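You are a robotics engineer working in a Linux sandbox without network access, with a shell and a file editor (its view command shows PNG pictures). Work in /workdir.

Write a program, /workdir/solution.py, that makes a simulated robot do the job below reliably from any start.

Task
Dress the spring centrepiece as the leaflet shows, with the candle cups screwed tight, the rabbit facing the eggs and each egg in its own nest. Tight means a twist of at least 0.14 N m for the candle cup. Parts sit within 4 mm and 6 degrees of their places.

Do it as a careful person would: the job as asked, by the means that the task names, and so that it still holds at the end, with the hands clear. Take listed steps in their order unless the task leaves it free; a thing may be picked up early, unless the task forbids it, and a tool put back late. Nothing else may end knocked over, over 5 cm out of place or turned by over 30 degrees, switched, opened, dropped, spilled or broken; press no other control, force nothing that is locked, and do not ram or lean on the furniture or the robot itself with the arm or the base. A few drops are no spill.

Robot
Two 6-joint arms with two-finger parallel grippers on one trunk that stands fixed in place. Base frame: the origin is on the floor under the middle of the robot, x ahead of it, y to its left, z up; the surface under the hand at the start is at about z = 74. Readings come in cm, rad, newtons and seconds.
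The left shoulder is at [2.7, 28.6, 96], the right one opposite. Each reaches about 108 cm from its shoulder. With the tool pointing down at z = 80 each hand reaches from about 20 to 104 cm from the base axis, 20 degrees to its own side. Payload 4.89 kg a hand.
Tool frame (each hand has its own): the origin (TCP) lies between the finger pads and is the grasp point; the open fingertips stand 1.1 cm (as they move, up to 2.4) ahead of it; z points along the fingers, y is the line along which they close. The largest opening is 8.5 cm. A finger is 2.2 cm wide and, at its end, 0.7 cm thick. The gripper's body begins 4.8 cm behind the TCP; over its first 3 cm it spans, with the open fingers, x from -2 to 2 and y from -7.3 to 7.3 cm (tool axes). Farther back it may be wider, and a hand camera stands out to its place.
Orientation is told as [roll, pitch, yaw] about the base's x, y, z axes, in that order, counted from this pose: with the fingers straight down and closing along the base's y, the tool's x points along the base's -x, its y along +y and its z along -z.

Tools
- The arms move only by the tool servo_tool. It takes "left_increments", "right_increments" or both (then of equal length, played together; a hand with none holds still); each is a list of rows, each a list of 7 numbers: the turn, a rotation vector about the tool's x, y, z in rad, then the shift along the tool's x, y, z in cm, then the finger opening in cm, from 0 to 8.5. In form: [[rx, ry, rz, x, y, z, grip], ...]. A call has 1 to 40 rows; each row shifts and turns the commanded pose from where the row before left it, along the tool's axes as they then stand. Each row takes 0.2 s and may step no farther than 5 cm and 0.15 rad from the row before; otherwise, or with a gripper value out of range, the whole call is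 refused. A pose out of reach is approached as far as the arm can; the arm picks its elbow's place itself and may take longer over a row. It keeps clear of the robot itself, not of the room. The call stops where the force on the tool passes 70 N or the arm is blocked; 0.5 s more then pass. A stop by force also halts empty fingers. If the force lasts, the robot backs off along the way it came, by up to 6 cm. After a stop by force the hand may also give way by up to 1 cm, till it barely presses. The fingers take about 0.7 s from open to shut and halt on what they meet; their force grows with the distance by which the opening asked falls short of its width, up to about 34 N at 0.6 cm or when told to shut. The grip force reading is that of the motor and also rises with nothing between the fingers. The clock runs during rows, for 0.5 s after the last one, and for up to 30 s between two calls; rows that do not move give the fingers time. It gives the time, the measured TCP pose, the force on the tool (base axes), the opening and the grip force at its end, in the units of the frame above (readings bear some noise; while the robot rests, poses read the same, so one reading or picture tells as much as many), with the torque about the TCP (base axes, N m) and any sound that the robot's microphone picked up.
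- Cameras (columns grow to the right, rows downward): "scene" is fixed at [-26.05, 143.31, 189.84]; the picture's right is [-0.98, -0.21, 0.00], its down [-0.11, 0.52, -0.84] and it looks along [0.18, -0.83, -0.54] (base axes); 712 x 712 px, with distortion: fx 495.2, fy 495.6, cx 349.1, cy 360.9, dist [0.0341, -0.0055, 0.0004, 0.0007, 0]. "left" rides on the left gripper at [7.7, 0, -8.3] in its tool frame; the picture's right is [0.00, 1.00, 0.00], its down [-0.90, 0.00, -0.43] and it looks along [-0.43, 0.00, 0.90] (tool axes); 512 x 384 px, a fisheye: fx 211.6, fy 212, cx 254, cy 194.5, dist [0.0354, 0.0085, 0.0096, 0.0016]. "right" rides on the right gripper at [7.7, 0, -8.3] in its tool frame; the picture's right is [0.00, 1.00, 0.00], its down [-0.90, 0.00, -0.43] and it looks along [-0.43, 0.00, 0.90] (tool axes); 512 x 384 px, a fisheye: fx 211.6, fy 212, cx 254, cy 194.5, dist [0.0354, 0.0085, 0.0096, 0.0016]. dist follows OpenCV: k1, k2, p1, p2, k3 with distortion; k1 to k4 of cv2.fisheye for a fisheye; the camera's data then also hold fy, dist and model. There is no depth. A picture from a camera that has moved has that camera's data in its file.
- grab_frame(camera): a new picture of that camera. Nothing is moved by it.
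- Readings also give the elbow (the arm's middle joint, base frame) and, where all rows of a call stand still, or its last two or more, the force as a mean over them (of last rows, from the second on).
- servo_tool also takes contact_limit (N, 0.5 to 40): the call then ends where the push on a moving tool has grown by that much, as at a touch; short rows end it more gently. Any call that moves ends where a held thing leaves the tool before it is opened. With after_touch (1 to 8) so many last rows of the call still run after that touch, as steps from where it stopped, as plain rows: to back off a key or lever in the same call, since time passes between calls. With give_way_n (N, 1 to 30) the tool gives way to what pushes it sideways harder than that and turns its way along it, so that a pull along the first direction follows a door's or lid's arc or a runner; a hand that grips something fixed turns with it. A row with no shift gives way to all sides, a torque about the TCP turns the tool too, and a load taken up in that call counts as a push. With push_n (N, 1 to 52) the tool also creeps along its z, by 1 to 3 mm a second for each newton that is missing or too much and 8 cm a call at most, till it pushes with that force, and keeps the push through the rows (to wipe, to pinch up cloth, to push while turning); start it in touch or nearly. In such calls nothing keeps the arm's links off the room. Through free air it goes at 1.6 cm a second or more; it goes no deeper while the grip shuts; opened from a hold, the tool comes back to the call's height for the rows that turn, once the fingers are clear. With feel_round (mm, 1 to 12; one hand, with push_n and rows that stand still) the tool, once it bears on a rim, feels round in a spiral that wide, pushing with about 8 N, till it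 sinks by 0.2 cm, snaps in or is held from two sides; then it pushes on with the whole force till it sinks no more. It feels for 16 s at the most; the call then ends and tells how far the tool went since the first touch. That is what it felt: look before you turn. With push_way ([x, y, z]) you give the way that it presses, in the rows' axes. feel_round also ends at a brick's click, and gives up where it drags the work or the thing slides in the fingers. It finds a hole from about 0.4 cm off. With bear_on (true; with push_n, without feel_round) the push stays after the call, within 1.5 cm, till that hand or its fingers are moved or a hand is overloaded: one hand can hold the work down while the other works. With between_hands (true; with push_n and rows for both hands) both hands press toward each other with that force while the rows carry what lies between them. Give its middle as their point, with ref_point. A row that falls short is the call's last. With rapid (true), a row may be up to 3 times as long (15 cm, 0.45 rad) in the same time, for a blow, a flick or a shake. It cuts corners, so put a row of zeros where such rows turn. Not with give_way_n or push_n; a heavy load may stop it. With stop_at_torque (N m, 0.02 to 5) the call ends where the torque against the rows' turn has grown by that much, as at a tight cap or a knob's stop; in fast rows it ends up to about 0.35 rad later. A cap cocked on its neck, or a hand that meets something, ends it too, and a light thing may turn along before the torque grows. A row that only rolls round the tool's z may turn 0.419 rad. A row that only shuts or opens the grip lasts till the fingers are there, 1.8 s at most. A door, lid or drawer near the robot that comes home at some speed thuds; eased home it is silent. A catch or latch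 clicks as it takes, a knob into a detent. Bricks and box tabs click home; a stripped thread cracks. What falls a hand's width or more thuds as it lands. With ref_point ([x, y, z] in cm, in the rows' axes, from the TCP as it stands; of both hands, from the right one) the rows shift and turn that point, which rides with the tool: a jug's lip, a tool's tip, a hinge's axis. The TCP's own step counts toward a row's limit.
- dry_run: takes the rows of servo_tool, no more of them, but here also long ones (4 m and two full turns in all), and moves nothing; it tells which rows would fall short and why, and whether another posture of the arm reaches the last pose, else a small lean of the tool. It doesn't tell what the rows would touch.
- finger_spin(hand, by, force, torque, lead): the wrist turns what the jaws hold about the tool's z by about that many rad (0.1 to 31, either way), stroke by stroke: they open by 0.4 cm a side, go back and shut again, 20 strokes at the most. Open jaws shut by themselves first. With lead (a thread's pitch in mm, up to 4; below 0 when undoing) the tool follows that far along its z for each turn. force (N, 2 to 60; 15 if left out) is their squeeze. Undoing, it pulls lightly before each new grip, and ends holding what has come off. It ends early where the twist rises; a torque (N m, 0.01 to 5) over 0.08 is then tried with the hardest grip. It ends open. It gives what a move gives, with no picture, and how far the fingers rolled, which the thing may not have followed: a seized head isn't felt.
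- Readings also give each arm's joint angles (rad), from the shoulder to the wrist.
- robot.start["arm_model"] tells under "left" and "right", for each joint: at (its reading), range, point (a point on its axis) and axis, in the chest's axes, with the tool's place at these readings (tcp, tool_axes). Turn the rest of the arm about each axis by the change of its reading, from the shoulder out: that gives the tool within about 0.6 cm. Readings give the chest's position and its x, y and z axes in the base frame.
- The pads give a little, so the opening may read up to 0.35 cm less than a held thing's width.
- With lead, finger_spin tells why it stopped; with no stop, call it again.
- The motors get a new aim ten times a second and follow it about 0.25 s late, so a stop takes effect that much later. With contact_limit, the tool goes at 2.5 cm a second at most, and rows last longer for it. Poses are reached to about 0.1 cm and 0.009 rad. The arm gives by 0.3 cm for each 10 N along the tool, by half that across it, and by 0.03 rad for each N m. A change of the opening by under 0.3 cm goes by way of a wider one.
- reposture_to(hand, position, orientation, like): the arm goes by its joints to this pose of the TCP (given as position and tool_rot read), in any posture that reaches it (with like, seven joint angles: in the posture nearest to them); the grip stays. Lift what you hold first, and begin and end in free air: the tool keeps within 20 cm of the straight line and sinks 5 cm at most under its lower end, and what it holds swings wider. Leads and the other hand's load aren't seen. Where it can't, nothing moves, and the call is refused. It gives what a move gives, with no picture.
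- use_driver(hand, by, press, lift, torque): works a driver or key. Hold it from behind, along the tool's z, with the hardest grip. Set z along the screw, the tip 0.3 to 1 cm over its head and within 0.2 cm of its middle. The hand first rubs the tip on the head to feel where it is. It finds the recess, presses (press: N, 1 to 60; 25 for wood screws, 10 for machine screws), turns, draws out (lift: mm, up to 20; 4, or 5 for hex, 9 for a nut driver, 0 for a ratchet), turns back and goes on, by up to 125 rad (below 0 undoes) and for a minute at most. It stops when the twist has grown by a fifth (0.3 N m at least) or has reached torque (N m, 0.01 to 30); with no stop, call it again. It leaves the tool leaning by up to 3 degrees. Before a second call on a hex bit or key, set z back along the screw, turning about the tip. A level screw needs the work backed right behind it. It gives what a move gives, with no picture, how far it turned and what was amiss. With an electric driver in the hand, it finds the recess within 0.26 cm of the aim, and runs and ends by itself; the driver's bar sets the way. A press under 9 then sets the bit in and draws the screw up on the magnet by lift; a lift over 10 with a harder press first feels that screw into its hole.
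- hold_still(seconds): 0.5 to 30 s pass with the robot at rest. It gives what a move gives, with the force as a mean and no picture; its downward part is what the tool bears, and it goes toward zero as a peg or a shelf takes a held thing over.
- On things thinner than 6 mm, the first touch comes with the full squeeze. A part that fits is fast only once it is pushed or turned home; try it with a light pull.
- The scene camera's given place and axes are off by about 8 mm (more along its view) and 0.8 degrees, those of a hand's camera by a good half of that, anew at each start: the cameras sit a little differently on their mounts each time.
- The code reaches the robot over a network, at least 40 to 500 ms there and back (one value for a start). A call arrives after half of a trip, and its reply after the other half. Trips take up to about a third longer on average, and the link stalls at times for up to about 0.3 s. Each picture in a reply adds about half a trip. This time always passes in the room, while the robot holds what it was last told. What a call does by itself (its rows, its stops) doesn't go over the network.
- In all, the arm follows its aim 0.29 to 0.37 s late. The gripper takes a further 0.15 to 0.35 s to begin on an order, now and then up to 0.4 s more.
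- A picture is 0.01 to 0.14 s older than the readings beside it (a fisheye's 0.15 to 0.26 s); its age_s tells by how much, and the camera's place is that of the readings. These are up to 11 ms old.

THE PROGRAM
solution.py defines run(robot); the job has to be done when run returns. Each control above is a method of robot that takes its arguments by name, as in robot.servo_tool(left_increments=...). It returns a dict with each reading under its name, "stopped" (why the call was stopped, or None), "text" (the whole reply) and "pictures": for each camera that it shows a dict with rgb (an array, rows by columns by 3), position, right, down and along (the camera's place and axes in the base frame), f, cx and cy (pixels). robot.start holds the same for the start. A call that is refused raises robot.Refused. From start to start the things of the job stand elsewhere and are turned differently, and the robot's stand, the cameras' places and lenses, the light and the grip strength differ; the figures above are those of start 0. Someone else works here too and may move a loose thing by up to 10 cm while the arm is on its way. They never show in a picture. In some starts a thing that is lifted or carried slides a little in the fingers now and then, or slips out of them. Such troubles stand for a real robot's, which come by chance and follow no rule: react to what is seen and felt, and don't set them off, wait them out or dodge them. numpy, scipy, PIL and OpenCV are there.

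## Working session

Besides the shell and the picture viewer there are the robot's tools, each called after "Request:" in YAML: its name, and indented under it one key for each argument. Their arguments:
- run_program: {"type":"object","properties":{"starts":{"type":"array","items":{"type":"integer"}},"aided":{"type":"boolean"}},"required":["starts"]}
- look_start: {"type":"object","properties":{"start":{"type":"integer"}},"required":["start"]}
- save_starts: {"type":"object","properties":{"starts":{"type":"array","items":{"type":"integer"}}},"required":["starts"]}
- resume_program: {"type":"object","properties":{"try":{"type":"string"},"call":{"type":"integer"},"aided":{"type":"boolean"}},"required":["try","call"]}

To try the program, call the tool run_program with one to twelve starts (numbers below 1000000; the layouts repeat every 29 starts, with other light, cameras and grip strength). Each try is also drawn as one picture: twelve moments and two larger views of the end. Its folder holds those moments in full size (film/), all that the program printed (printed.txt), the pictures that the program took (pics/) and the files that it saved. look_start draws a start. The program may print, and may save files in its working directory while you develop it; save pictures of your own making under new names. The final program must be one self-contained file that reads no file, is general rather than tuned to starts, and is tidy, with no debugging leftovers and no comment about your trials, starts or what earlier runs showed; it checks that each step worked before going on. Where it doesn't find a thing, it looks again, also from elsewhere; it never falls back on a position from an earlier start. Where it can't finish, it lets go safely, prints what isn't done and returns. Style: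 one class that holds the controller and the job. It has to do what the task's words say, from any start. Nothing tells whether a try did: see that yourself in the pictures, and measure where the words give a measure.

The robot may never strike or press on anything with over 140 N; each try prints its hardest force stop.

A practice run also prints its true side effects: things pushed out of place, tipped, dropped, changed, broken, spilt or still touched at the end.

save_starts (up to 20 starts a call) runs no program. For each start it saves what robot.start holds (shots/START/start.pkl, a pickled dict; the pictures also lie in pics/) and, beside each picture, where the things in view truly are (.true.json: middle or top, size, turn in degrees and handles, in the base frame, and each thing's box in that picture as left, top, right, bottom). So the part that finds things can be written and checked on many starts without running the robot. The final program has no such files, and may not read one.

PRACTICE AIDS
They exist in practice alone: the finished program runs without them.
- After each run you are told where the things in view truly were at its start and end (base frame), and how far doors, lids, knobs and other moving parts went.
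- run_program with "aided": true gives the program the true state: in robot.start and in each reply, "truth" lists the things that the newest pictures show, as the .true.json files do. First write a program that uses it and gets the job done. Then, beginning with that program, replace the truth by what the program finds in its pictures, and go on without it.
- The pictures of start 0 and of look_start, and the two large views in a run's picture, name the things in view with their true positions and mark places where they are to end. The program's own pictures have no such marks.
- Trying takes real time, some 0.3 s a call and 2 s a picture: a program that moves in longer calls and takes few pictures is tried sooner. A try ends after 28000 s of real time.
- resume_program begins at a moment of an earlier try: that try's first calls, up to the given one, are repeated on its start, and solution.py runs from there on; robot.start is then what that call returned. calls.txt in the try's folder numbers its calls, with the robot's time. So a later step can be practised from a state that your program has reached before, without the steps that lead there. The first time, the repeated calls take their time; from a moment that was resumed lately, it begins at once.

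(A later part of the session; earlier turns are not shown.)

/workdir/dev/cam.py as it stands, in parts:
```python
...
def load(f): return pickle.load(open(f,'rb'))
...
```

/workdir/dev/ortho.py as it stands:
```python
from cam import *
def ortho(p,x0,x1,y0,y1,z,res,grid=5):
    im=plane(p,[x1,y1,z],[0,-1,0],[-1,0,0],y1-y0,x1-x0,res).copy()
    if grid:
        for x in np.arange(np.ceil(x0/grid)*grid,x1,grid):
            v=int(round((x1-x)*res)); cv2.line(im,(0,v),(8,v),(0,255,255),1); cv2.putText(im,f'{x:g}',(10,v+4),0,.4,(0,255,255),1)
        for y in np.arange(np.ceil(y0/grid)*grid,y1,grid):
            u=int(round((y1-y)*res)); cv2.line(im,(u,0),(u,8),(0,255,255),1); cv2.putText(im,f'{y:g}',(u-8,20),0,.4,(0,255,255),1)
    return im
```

```bash
cd /workdir && cat src/c_cam.py src/e_arm.py dev/collect.py
```

```text
# ---------------------------------------------------------------- pictures

def project(view, points):
    """Pixel of each point in a fisheye picture."""
    d = (np.asarray(points, float) - view.pose[:3, 3]) @ view.pose[:3, :3]
    r = np.hypot(d[..., 0], d[..., 1]) + 1e-9
    t = np.minimum(np.arctan2(r, d[..., 2]), 1.5)
    t2, k = t * t, view.dist
    scale = t * (1 + t2 * (k[0] + t2 * (k[1] + t2 * (k[2] + t2 * k[3])))) / r
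    return view.centre + view.focal * d[..., :2] * scale[..., None]


def sample(image, pixels):
    """Bilinear samples of an image, zero outside it."""
    flat = np.asarray(pixels, np.float32).reshape(-1, 2)
    padded = np.zeros((1024 * (len(flat) // 1024 + 1), 2), np.float32)
    padded[:len(flat)] = flat
    out = cv2.remap(image, padded.reshape(-1, 1024, 2), None, cv2.INTER_LINEAR)
    return out.reshape((-1,) + image.shape[2:])[:len(flat)].reshape(np.shape(pixels)[:-1] + image.shape[2:])


def silhouette(view, pieces, grow=0):
    """Mask of the pixels that these convex point sets cover."""
    mask = np.zeros(view.rgb.shape[:2], np.uint8)
    for piece in pieces:
        hull = cv2.convexHull(project(view, piece).astype(np.float32))
        cv2.fillConvexPoly(mask, np.round(hull * 8).astype(np.int32), 1, shift=3)
    if grow:
        mask = cv2.dilate(mask, cv2.getStructuringElement(cv2.MORPH_ELLIPSE, (2 * grow + 1,) * 2))
    return mask > 0


def edge_image(rgb):
    """Log brightness and two log colour ratios: their steps don't depend on exposure or colour cast."""
    r, g, b = np.log(cv2.GaussianBlur(rgb, (0, 0), 0.6) + 25).transpose(2, 0, 1)
    return np.dstack([(r + 2 * g + b) / 4, 2.0 * (r - g), 1.2 * (g - b)])


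def make_view(picture, hand, tool, mount, width):
    rgb = picture["rgb"].astype(np.float32)
    view = Record(hand=hand, tool=tool, width=width, pose=tool @ mount, rgb=rgb, edges=edge_image(rgb),
                  dist=picture["dist"], centre=np.array([picture["cx"], picture["cy"]]),
                  focal=np.array([picture["f"], picture["fy"]]))
    rows, columns = rgb.shape[:2]
    pixels = grid(np.arange(rows), np.arange(columns))[..., ::-1]
    free = np.linalg.norm(pixels - view.centre, axis=2) < 0.48 * columns
    free[[0, 1, -2, -1]] = False
    free &= ~silhouette(view, [carried(tool, piece) for piece in gripper_pieces(width)], 2)
    view.free = free.astype(np.float32)
    return view


def peak_offset(a, b, c):
    """Where the parabola through three samples peaks, from the middle one."""
    return np.clip(0.5 * (a - c) / np.minimum(a - 2 * b + c, -1e-6), -1, 1)


def find_rings(view, bed, reach, sweep):
    """The bed's cream rings near a guess of its pose: their numbers and pixels, and the pose that they suggest."""
    res = 12
    half = np.array([12.0, 19.0]) + reach + 18 * sweep
    flat = grid(*[np.arange(-h, h, 1 / res) for h in half], [BED_TOP])[:, :, 0]
    pixels = project(view, carried(bed, flat))
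    light = sample(view.rgb[..., 0] + view.rgb[..., 2], pixels)
    seen = sample(view.free, pixels)
    maps = {}
    for radius in set(RINGS[:, 2]):
        n = int((radius + 0.35) * res)
        d = np.linalg.norm(grid(*[np.arange(-n, n + 1) / res] * 2), axis=2)
        ring = np.exp(-0.5 * ((d - radius) / 0.13) ** 2).astype(np.float32)
        match = np.pad(cv2.matchTemplate(light, ring, cv2.TM_CCOEFF_NORMED), n)
        maps[radius] = np.maximum(match, 0) * (cv2.blur(seen, (2 * n + 1,) * 2) > 0.97)
    broad = {radius: cv2.dilate(m, np.ones((3, 3))) for radius, m in maps.items()}
    shifts = grid(*[np.arange(-reach, reach + 0.01, 0.15)] * 2).reshape(-1, 2)
    best = (-1.0, 0.0, None)
    for angle in np.arange(-sweep, sweep + 0.001, 0.012):
        spots = RINGS[:, :2] @ yawed(angle)[:2, :2].T + half
        total = sum(sample(broad[r], ((spot + shifts) * res)[:, ::-1]) ** 2 for spot, r in zip(spots, RINGS[:, 2]))
        if total.max() > best[0]:
            best = (total.max(), angle, shifts[total.argmax()])
    moved = frame([*best[2], 0], yawed(best[1]))
    numbers, found = [], []
    for k, (a, b, radius) in enumerate(RINGS):
        i, j = np.round((carried(moved, [a, b, 0])[:2] + half) * res).astype(int)
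        window = maps[radius][i - 5:i + 6, j - 5:j + 6]
        u, v = np.unravel_index(window.argmax(), window.shape)
        if window[u, v] > 0.55 and 0 < u < 10 and 0 < v < 10 and window[u - 1:u + 2, v - 1:v + 2].min() > 0:
            spot = [i - 5 + u + peak_offset(*window[u - 1:u + 2, v]), j - 5 + v + peak_offset(*window[u, v - 1:v + 2])]
            numbers.append(k)
            found.append([*(np.array(spot) / res - half), BED_TOP])
    return Record(numbers=numbers, pixels=project(view, carried(bed, np.reshape(found, (-1, 3)))), bed=bed @ moved)


def ring_errors(view, rings, bed):
    spots = np.c_[RINGS[rings.numbers, :2], np.full(len(rings.numbers), BED_TOP)]
    return (project(view, carried(bed, spots)) - rings.pixels).ravel()


def find_bed(view, height):
    """Rings of the largest green patch in the picture."""
    flat = grid(np.arange(20, 120, 0.5), np.arange(-70, 70, 0.5), [height + BED_TOP])[:, :, 0]
    pixels = project(view, flat)
    r, g, b = sample(view.rgb, pixels).transpose(2, 0, 1)
    green = ((g > 0.98 * r) & (g > 1.3 * b + 5) & (sample(view.free, pixels) > 0.5)).astype(np.uint8)
    count, labels, stats, _ = cv2.connectedComponentsWithStats(cv2.morphologyEx(green, cv2.MORPH_OPEN, np.ones((3, 3))))
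    if count < 2:
        return None
    patch = flat[labels == 1 + stats[1:, cv2.CC_STAT_AREA].argmax()][:, :2]
    centre, size, angle = cv2.minAreaRect(patch.astype(np.float32))
    angle = np.radians(angle) + (np.pi / 2 if size[0] > size[1] else 0)
    options = [find_rings(view, frame([*centre, height], yawed(angle + k)), 5.0, 0.12) for k in (0, np.pi)]
    best = max(options, key=lambda rings: len(rings.numbers))
    return best if len(best.numbers) >= 8 else None


# ---------------------------------------------------------------- reach

def arm_geometry(start, hand):
    """Link lengths of an arm, from the robot's own model of it."""
    model = start["arm_model"][hand]
    joints = np.array(model["point"]) + start["chest position"]
    side, tool_z = np.array(model["axis"][1]), np.array(model["tool_axes"][2])
    wrist_axis = np.array(model["axis"][5])
    wrist = abs((joints[6] - joints[5]) @ wrist_axis)
    centre = joints[6] - tool_z * ((joints[6] - joints[5]) @ tool_z)
    upper, fore = (np.linalg.norm(np.cross(joints[b] - joints[a], side)) for a, b in ((1, 3), (3, 4)))
    return Record(root=np.r_[joints[0, :2], joints[1, 2]], offset=(centre - joints[0]) @ side, upper=upper, fore=fore,
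                  wrist=wrist, tool=(np.array(model["tcp"]) + start["chest position"] - centre) @ tool_z)


def posture(arm, poses):
    """The elbow-up posture for each tool pose: whether it is well within the joints' ranges, and its links."""
    poses = np.asarray(poses)
    z = poses[..., :3, 2]
    centre = poses[..., :3, 3] - arm.tool * z
    w = centre - arm.root
    radius = np.hypot(w[..., 0], w[..., 1])
    azimuth = np.arctan2(w[..., 1], w[..., 0]) - np.arcsin(np.clip(arm.offset / radius, -1, 1))
    out = np.stack([np.cos(azimuth), np.sin(azimuth), 0 * azimuth], -1)
    side = np.cross(UP, out)
    link = unit(np.cross(z, side))
    q = w - arm.wrist * link
    ahead = (q * out).sum(-1)
    span = np.hypot(ahead, q[..., 2])
    roll = np.arctan2(-(poses[..., :3, 1] * link).sum(-1), -(poses[..., :3, 0] * link).sum(-1))
    fine = ((span > 24) & (span < arm.upper + arm.fore - 0.9) & (ahead > 14) & (np.abs(roll) < 2.9)
            & (np.abs((z * side).sum(-1)) < 0.9))
    rise = np.arctan2(q[..., 2], ahead) + np.arccos(np.clip(
        (span ** 2 + arm.upper ** 2 - arm.fore ** 2) / (2 * span * arm.upper), -1, 1))
    elbow = arm.root + arm.upper * (np.cos(rise)[..., None] * out + np.sin(rise)[..., None] * UP)
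    first = arm.root + q - arm.offset * side
    joints = [centre, centre - arm.wrist * link, first] + [first + k * (elbow - first) for k in (0.25, 0.5)]
    return Record(fine=fine, span=span, roll=roll, yaw=azimuth + roll, joints=np.stack(joints, -2))


def between(arm, a, b, step=3.5, turn_step=0.12):
    """Poses from a (left out) to b on a straight line, rolling the way that the wrist allows."""
    tilts = [swing(-UP, pose[:3, 2]) for pose in (a, b)]
    yaws = []
    for pose, tilt in zip((a, b), tilts):
        near = posture(arm, pose).yaw
        yaws.append(near + wrapped(heading(turn(-tilt) @ pose[:3, :3] @ DOWN) - near))
    turning = np.linalg.norm(tilts[1] - tilts[0]) + abs(yaws[1] - yaws[0])
    n = int(max(1, np.ceil(gap(a, b) / step), np.ceil(turning / turn_step)))
    mix = lambda u, v, k: u + (v - u) * k / n
    return [frame(mix(a[:3, 3], b[:3, 3], k), turn(mix(*tilts, k)) @ yawed(mix(*yaws, k)) @ DOWN)
            for k in range(1, n + 1)]


import pickle
class C:
    def __init__(self,robot):
        self.robot=robot; self.reading=dict(robot.start); self.arms={h:arm_geometry(robot.start,h) for h in HANDS}
        self.aim={h:self.tool(h) for h in HANDS}; self.mount={}; self.n=0
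        for h in HANDS:
            p=robot.start['pictures'][h]
            self.mount[h]=np.linalg.inv(self.tool(h))@frame(p['position'],np.array([p['right'],p['down'],p['along']]).T)
    def tool(self,h): return frame(self.reading[h+'_position'],Rotation.from_euler('xyz',self.reading[h+'_tool_rot']).as_matrix()@DOWN)
    def rows(self,h,to):
        rows=[];a=self.aim[h]
        for b in between(self.arms[h],a,to):
            d=np.linalg.inv(a)@b; rows.append([*map(float,turn_vector(d[:3,:3])),*map(float,d[:3,3]),8.5]); a=b
        self.aim[h]=to; return rows
    def go(self,h,to):
        rows=self.rows(h,to)
        for i in range(0,len(rows),40): self.reading.update(self.robot.servo_tool(**{h+'_increments':rows[i:i+40]}))
    def reach(self,h,pose):
        arm=self.arms[h]
        while posture(arm,pose).span>79: pose=shifted(pose,unit((arm.root-pose[:3,3])*[1,1,0]))
        return pose
    def look(self,h,tag):
        self.reading.update(self.robot.hold_still(seconds=0.5))
        r=self.robot.grab_frame(camera=h); p=r['pictures'][h]; t=self.tool(h); d=self.aim[h]
        print(h,tag,np.round(t[:3,3]-d[:3,3],2),np.round(turn_vector(t[:3,:3]@d[:3,:3].T),3))
        self.data.append(dict(pic=p,hand=h,tool=t,width=self.reading[h+'_width'],tag=tag,mount=self.mount[h],truth=r.get('truth')))
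def run(robot):
    c=C(robot); c.data=[]
    rs=[find_bed(make_view(robot.start['pictures'][h],h,c.tool(h),c.mount[h],8.5),74) for h in HANDS]
    bed=max([r for r in rs if r],key=lambda r:len(r.numbers)).bed; x,y=bed[:2,3]
    park={h:pointing([42,SIDE[h]*62,106]) for h in HANDS}
    c.go('right',park['right'])
    for h in HANDS:
        s=SIDE[h]
        for dx,dy,z,yaw,pitch in [(-8,40,104,0,0),(12,36,102,0,-.2),(4,20,103,-1.57,0),(-10,12,104,0,0)]:
            c.go(h,c.reach(h,pointing([x+dx,y+s*dy,z],s*yaw,pitch))); c.look(h,'survey')
        for dx,dy,z,yaw,pitch in [(-2,6,90,-1.2,0),(1,2,92,0,.2),(-2,-4,90,1.2,0),(-7,0,90,0,-.4)]:
            c.go(h,c.reach(h,pointing([x+dx,y+s*dy,z],s*yaw,pitch))); c.look(h,'cal')
        c.go(h,shifted(c.aim[h],[-5,0,12])); c.go(h,park[h])
    pickle.dump(c.data,open('data.pkl','wb'))
```

```bash
cd /workdir && cat dev/geo.py dev/base.py dev/cal.py
```

```text
from types import SimpleNamespace as Record

import cv2
import numpy as np
from scipy.optimize import least_squares
from scipy.spatial.transform import Rotation

DOWN = np.diag([-1.0, 1.0, -1.0])
UP = np.array([0.0, 0.0, 1.0])

def unit(v):
    v = np.asarray(v, float)
    return v / (np.linalg.norm(v, axis=-1, keepdims=True) + 1e-12)

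def turn(vector):
    return cv2.Rodrigues(np.asarray(vector, float))[0]

def yawed(angle):
    return turn(UP * angle)

def lathe(profile, n=32):
    a = np.arange(n) * 2 * np.pi / n
    return np.vstack([np.c_[r * np.cos(a), r * np.sin(a), np.full(n, z)] for r, z in profile])

def ovoid(centre, radii, pitch=0.0, yaw=0.0):
    ball = lathe([(np.sin(a), np.cos(a)) for a in np.linspace(0, np.pi, 13)], 20)
    return (ball * radii) @ (yawed(yaw) @ turn([0, pitch, 0])).T + centre

def project(view, points):
    d = (np.asarray(points, float) - view.eye) @ view.axes
    r = np.hypot(d[..., 0], d[..., 1]) + 1e-9
    t = np.arctan2(r, d[..., 2])
    t2, k = t * t, view.dist
    scale = t * (1 + t2 * (k[0] + t2 * (k[1] + t2 * (k[2] + t2 * k[3])))) / r
    return view.centre + view.focal * d[..., :2] * scale[..., None]

def sample(image, uv):
    flat = np.asarray(uv, np.float32).reshape(-1, 2)
    n = len(flat)
    grid = np.zeros((-(-max(n,1) // 1024) * 1024, 2), np.float32)
    grid[:n] = flat
    out = cv2.remap(image, grid.reshape(-1, 1024, 2), None, cv2.INTER_LINEAR)
    return out.reshape((-1,) + image.shape[2:])[:n].reshape(np.shape(uv)[:-1] + image.shape[2:])

def inside(polygon, points, margin=0.0):
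    edge = np.roll(polygon, -1, 0) - polygon
    out = unit(np.c_[edge[:, 1], -edge[:, 0]])
    return (points @ out.T - (polygon * out).sum(1)).max(1) < margin

def outline(shape, place, axes, eye, step=0.3):
    eye = (eye - place) @ axes
    look = unit(shape.middle - eye)
    across = unit(np.cross(look, [0.31, 0.57, 0.76]))
    plane = np.array([across, np.cross(look, across)]).T
    depth = np.linalg.norm(shape.middle - eye)
    flatten = lambda p: (p - eye) @ plane * depth / ((p - eye) @ look)[:, None]
    hulls = []
    for piece in shape.pieces + shape.rims:
        flat = flatten(piece)
        order = cv2.convexHull(flat.astype(np.float32), returnPoints=False)[:, 0]
        hulls.append((piece[order], flat[order]))
    points, normals = [], []
    for i, (solid, flat) in enumerate(hulls):
        edge = np.roll(flat, -1, 0) - flat
        length = np.linalg.norm(edge, axis=1)
        run = np.r_[0, np.cumsum(length)]
        n = max(4, int(run[-1] / step))
        at = (np.arange(n) + 0.5) * run[-1] / n
        j = np.searchsorted(run, at) - 1
        p = solid[j] + (np.roll(solid, -1, 0) - solid)[j] * ((at - run[j]) / length[j])[:, None]
        keep = np.ones(n, bool)
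        if i < len(shape.pieces):
            seen = flatten(p)
            for k in range(len(shape.pieces)):
                if k != i and len(hulls[k][1]) > 2:
                    keep &= ~inside(hulls[k][1], seen, 0.05)
        points.append(p[keep])
        normals.append((unit(np.c_[edge[j, 1], -edge[j, 0]]) @ plane.T)[keep])
    return np.vstack(points), np.vstack(normals)

def edge_image(rgb):
    f = np.log(cv2.GaussianBlur(rgb.astype(np.float32), (0, 0), 0.6) + 25)
    r, g, b = f[..., 0], f[..., 1], f[..., 2]
    return np.dstack([(r + 2 * g + b) / 4, 2.0 * (r - g), 1.2 * (g - b)])

def find_edges(view, points, normals, reach):
    uv = project(view, points)
    way = project(view, points + 0.05 * normals) - uv
    scale = np.linalg.norm(way, axis=1) / 0.05
    way = unit(way)
    span = max(2.0, reach * np.median(scale))
    t = np.arange(-int(2 * span) - 3, int(2 * span) + 4) / 2
    line = sample(view.edges, uv[:, None] + t[:, None] * way[:, None])
    jump = np.linalg.norm(line[:, 4:] - line[:, :-4], axis=2)
    t = t[2:-2]
    peak = (jump[:, 1:-1] >= jump[:, 2:]) & (jump[:, 1:-1] > jump[:, :-2])
    merit = np.sqrt(jump[:, 1:-1]) * peak * np.exp(-0.5 * (t[1:-1] / span * 1.3) ** 2)
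    k = merit.argmax(1) + 1
    rows = np.arange(len(k))
    a, b, c = jump[rows, k - 1], jump[rows, k], jump[rows, k + 1]
    shift = t[k] + 0.25 * (a - c) / np.minimum(a - 2 * b + c, -1e-6) * (merit.max(1) > 0)
    weight = np.clip((b - 0.03) / 0.12, 0, 1) * (merit.max(1) > 0) * (sample(view.free, uv) > 0.99)
    return uv + shift[:, None] * way, way, weight, shift / scale
import numpy as np, cv2, json, pickle
from scipy.spatial.transform import Rotation as Rot
R0=np.diag([-1.,1.,-1.])
def rpy2R(r): return Rot.from_euler('xyz',r).as_matrix()@R0
def R2rpy(R): return Rot.from_matrix(R@R0).as_euler('xyz')
class B:
    def __init__(s,robot):
        s.r=robot; s.st=dict(robot.start); s.grip={'left':8.5,'right':8.5}; s.n=0
        for h in s.grip: s.grip[h]=min(8.5,s.st[h+'_width'])
    def upd(s,r):
        s.st.update(r); s.last=r; return r
    def pose(s,h): return np.array(s.st[h+'_position']),rpy2R(s.st[h+'_tool_rot'])
    def rows(s,h,p,R,step=4,rstep=0.12,grip=None):
        p0,Ra=s.pose(h); p=np.array(p,float)
        if grip is not None: s.grip[h]=grip
        rv=Rot.from_matrix(Ra.T@R).as_rotvec()
        n=int(max(1,np.ceil(np.linalg.norm(p-p0)/step),np.ceil(np.linalg.norm(rv)/rstep)))
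        rows=[];Rc=Ra
        for i in range(n):
            rows.append([*map(float,rv/n),*map(float,Rc.T@(p-p0)/n),s.grip[h]])
            Rc=Rc@Rot.from_rotvec(rv/n).as_matrix()
        return rows
    def move(s,h,p,R=None,step=4,rstep=0.12,grip=None,**kw):
        if R is None: R=s.pose(h)[1]
        R=np.array(R,float)
        if R.shape==(3,): R=rpy2R(R)
        rows=s.rows(h,p,R,step,rstep,grip)
        for i in range(0,len(rows),40):
            r=s.upd(s.r.servo_tool(**{h+'_increments':rows[i:i+40]},**kw))
            if r['stopped']: break
        q,Q=s.pose(h)
        print('move',h,np.round(p,2),'err',np.round(q-p,2),np.round(Rot.from_matrix(Q@R.T).as_rotvec(),3),'F',r[h+'_wrist_force'],'M',r[h+'_moment'],'w',r[h+'_width'],r['stopped'],'t',r['t'],list(r.get('pictures',{})))
        return r
    def shut(s,h,g):
        s.grip[h]=g
        r=s.upd(s.r.servo_tool(**{h+'_increments':[[0,0,0,0,0,0,g]]}))
        print('grip',g,r[h+'_width'],r[h+'_grasp_force'],r[h+'_wrist_force'],r['stopped'])
        return r
    def pic(s,c,name=None):
        s.upd(s.r.hold_still(seconds=0.6))
        r=s.r.grab_frame(camera=c); p=dict(r['pictures'][c]); s.n+=1
        p['truth']=r.get('truth'); 
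        if c!='scene': p['tcp'],p['R']=s.pose(c)
        name=name or f'p{s.n:03d}'
        pickle.dump(p,open(name+'.pkl','wb')); cv2.imwrite(name+'.png',p['rgb'][...,::-1]); return p
from ortho import *
from scipy.spatial.transform import Rotation as Rot
DL={'left':np.array([-0.2872, -0.5287, 0.2205, -0.0057, -0.0016, 0.0052]),'right':np.array([0.086, -0.2073, 0.4248, -0.0053, 0.0065, -0.005])}
def cload(f,h):
    p=load(f); dl=DL[h]
    A=p['R']@np.array([[0,1,0],[-.9031,0,-.4294],[-.4294,0,.9031]]).T; c=p['tcp']+p['R']@[7.7,0,-8.3]
    p['position']=c+A@dl[:3]; A=A@Rot.from_rotvec(dl[3:6]).as_matrix(); p['right'],p['down'],p['along']=A.T
    return p
def side(p,P,w,z0,z1,res=50,n=None):
    """picture on the upright plane through P that faces the camera"""
    d=np.asarray(P[:2])-p['position'][:2] if n is None else np.array(n,float); d/=np.linalg.norm(d); r=np.array([d[1],-d[0],0])
    im=plane(p,np.array([P[0],P[1],z1])-r*w/2,r,[0,0,-1],w,z1-z0,res).copy()
    for z in np.arange(np.ceil(z0),z1):
        v=int(round((z1-z)*res)); cv2.line(im,(0,v),(10,v),(0,255,255)); cv2.putText(im,f'{z:g}',(10,v+4),0,.35,(0,255,255),1)
        for k in np.arange(-int(w/2),w/2): cv2.circle(im,(int(round((k+w/2)*res)),v),1,(0,255,255) if k else (255,0,0),-1)
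    return im
```

```bash
cd /workdir && cat runs/009_start0/printed.txt | head -40; cat > dev/sheet.py <<'E'
import pickle,sys,numpy as np,cv2
d=pickle.load(open(sys.argv[1],'rb'))
idx=[int(i) for i in sys.argv[2:]] or range(len(d))
ims=[d[i]['pic']['rgb'][...,::-1] for i in idx]
n=4 if len(ims)>4 else 2
while len(ims)%n: ims.append(ims[0]*0)
cv2.imwrite('dev/a.png',np.vstack([np.hstack(ims[i:i+n]) for i in range(0,len(ims),n)]))
E
python dev/sheet.py runs/009_start0/data.pkl 0 1 2 3 8 9 10 11
```

```text
left survey [ 0.17 -0.01  0.18] [0. 0. 0.]
left survey [0.03 0.01 0.16] [0.002 0.003 0.   ]
left survey [ 0.04 -0.06  0.04] [-0.004 -0.002 -0.004]
left survey [0.03 0.08 0.01] [0.    0.002 0.   ]
left cal [-0.02  0.11 -0.03] [-0.002 -0.001  0.003]
left cal [-0.11  0.03 -0.05] [-0.002  0.002 -0.002]
left cal [-0.04 -0.04 -0.05] [0.002 0.005 0.002]
left cal [-0.09  0.05  0.02] [-0.006 -0.001  0.001]
right survey [-0.05 -0.07 -0.04] [-0.002  0.     0.   ]
right survey [ 0.09 -0.08  0.3 ] [-0.002 -0.001 -0.002]
right survey [-0.05  0.05  0.12] [-0.002  0.    -0.004]
right survey [-0.04 -0.05  0.19] [-0.003 -0.002  0.003]
right cal [-0.    0.11  0.02] [0.    0.    0.001]
right cal [-0.02 -0.03  0.05] [-0.003  0.002  0.003]
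right cal [ 0.05 -0.05  0.12] [-0.001  0.002 -0.001]
right cal [-0.02  0.01  0.01] [-0.002 -0.001 -0.003]
```

View /workdir/dev/a.png

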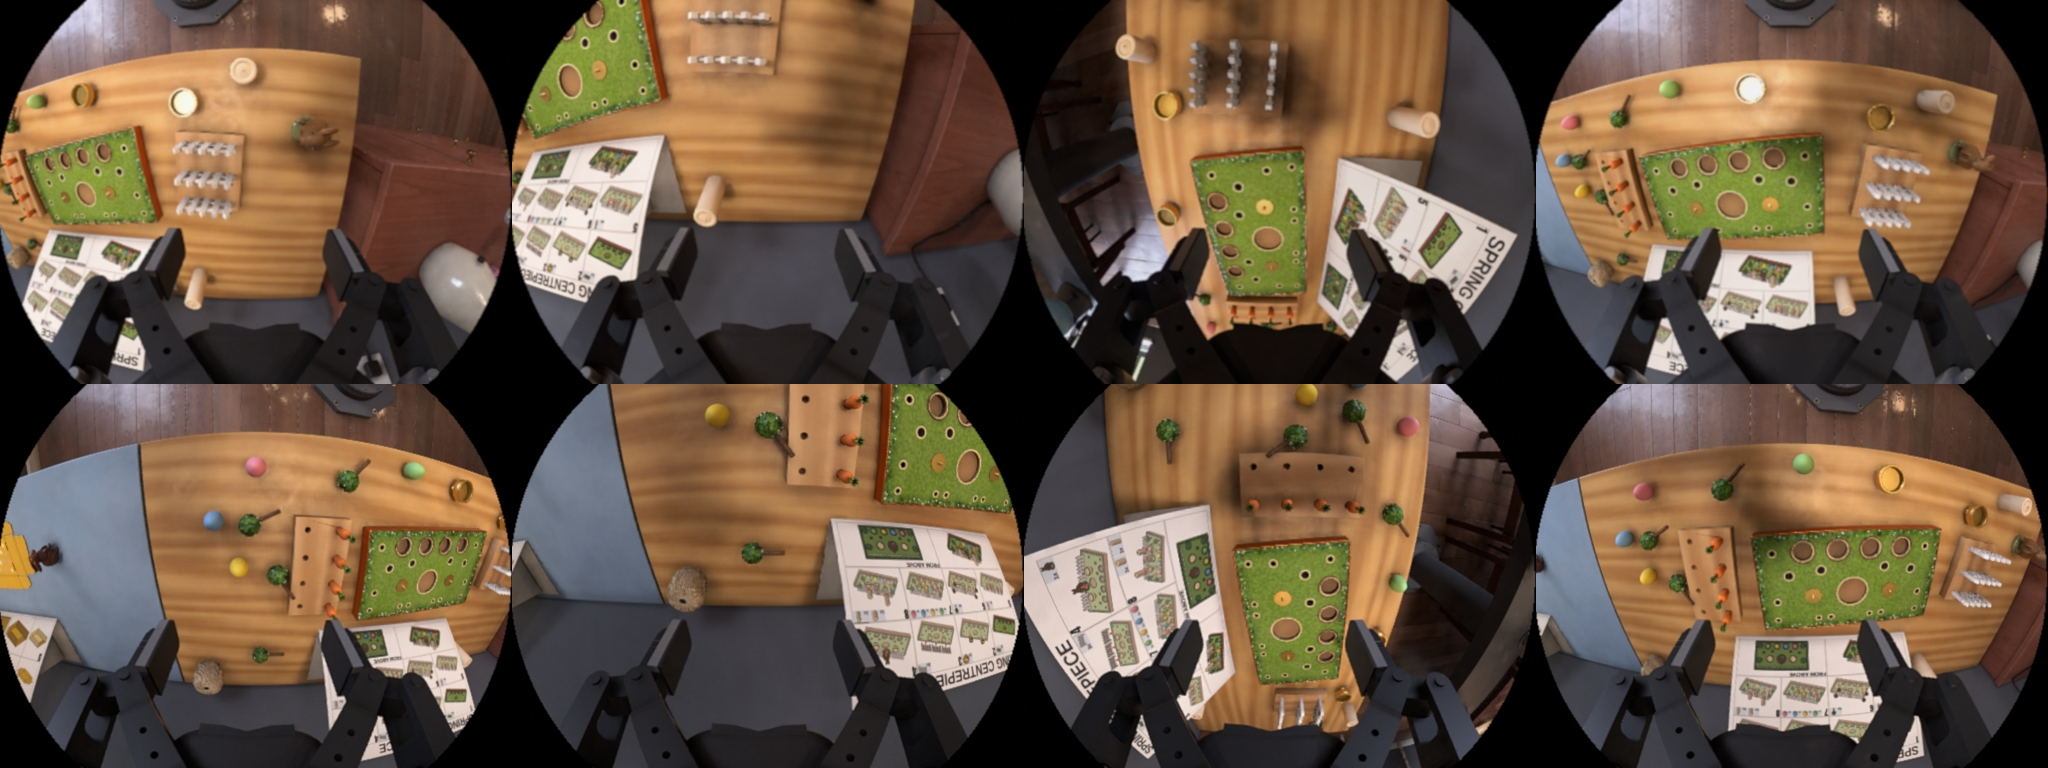

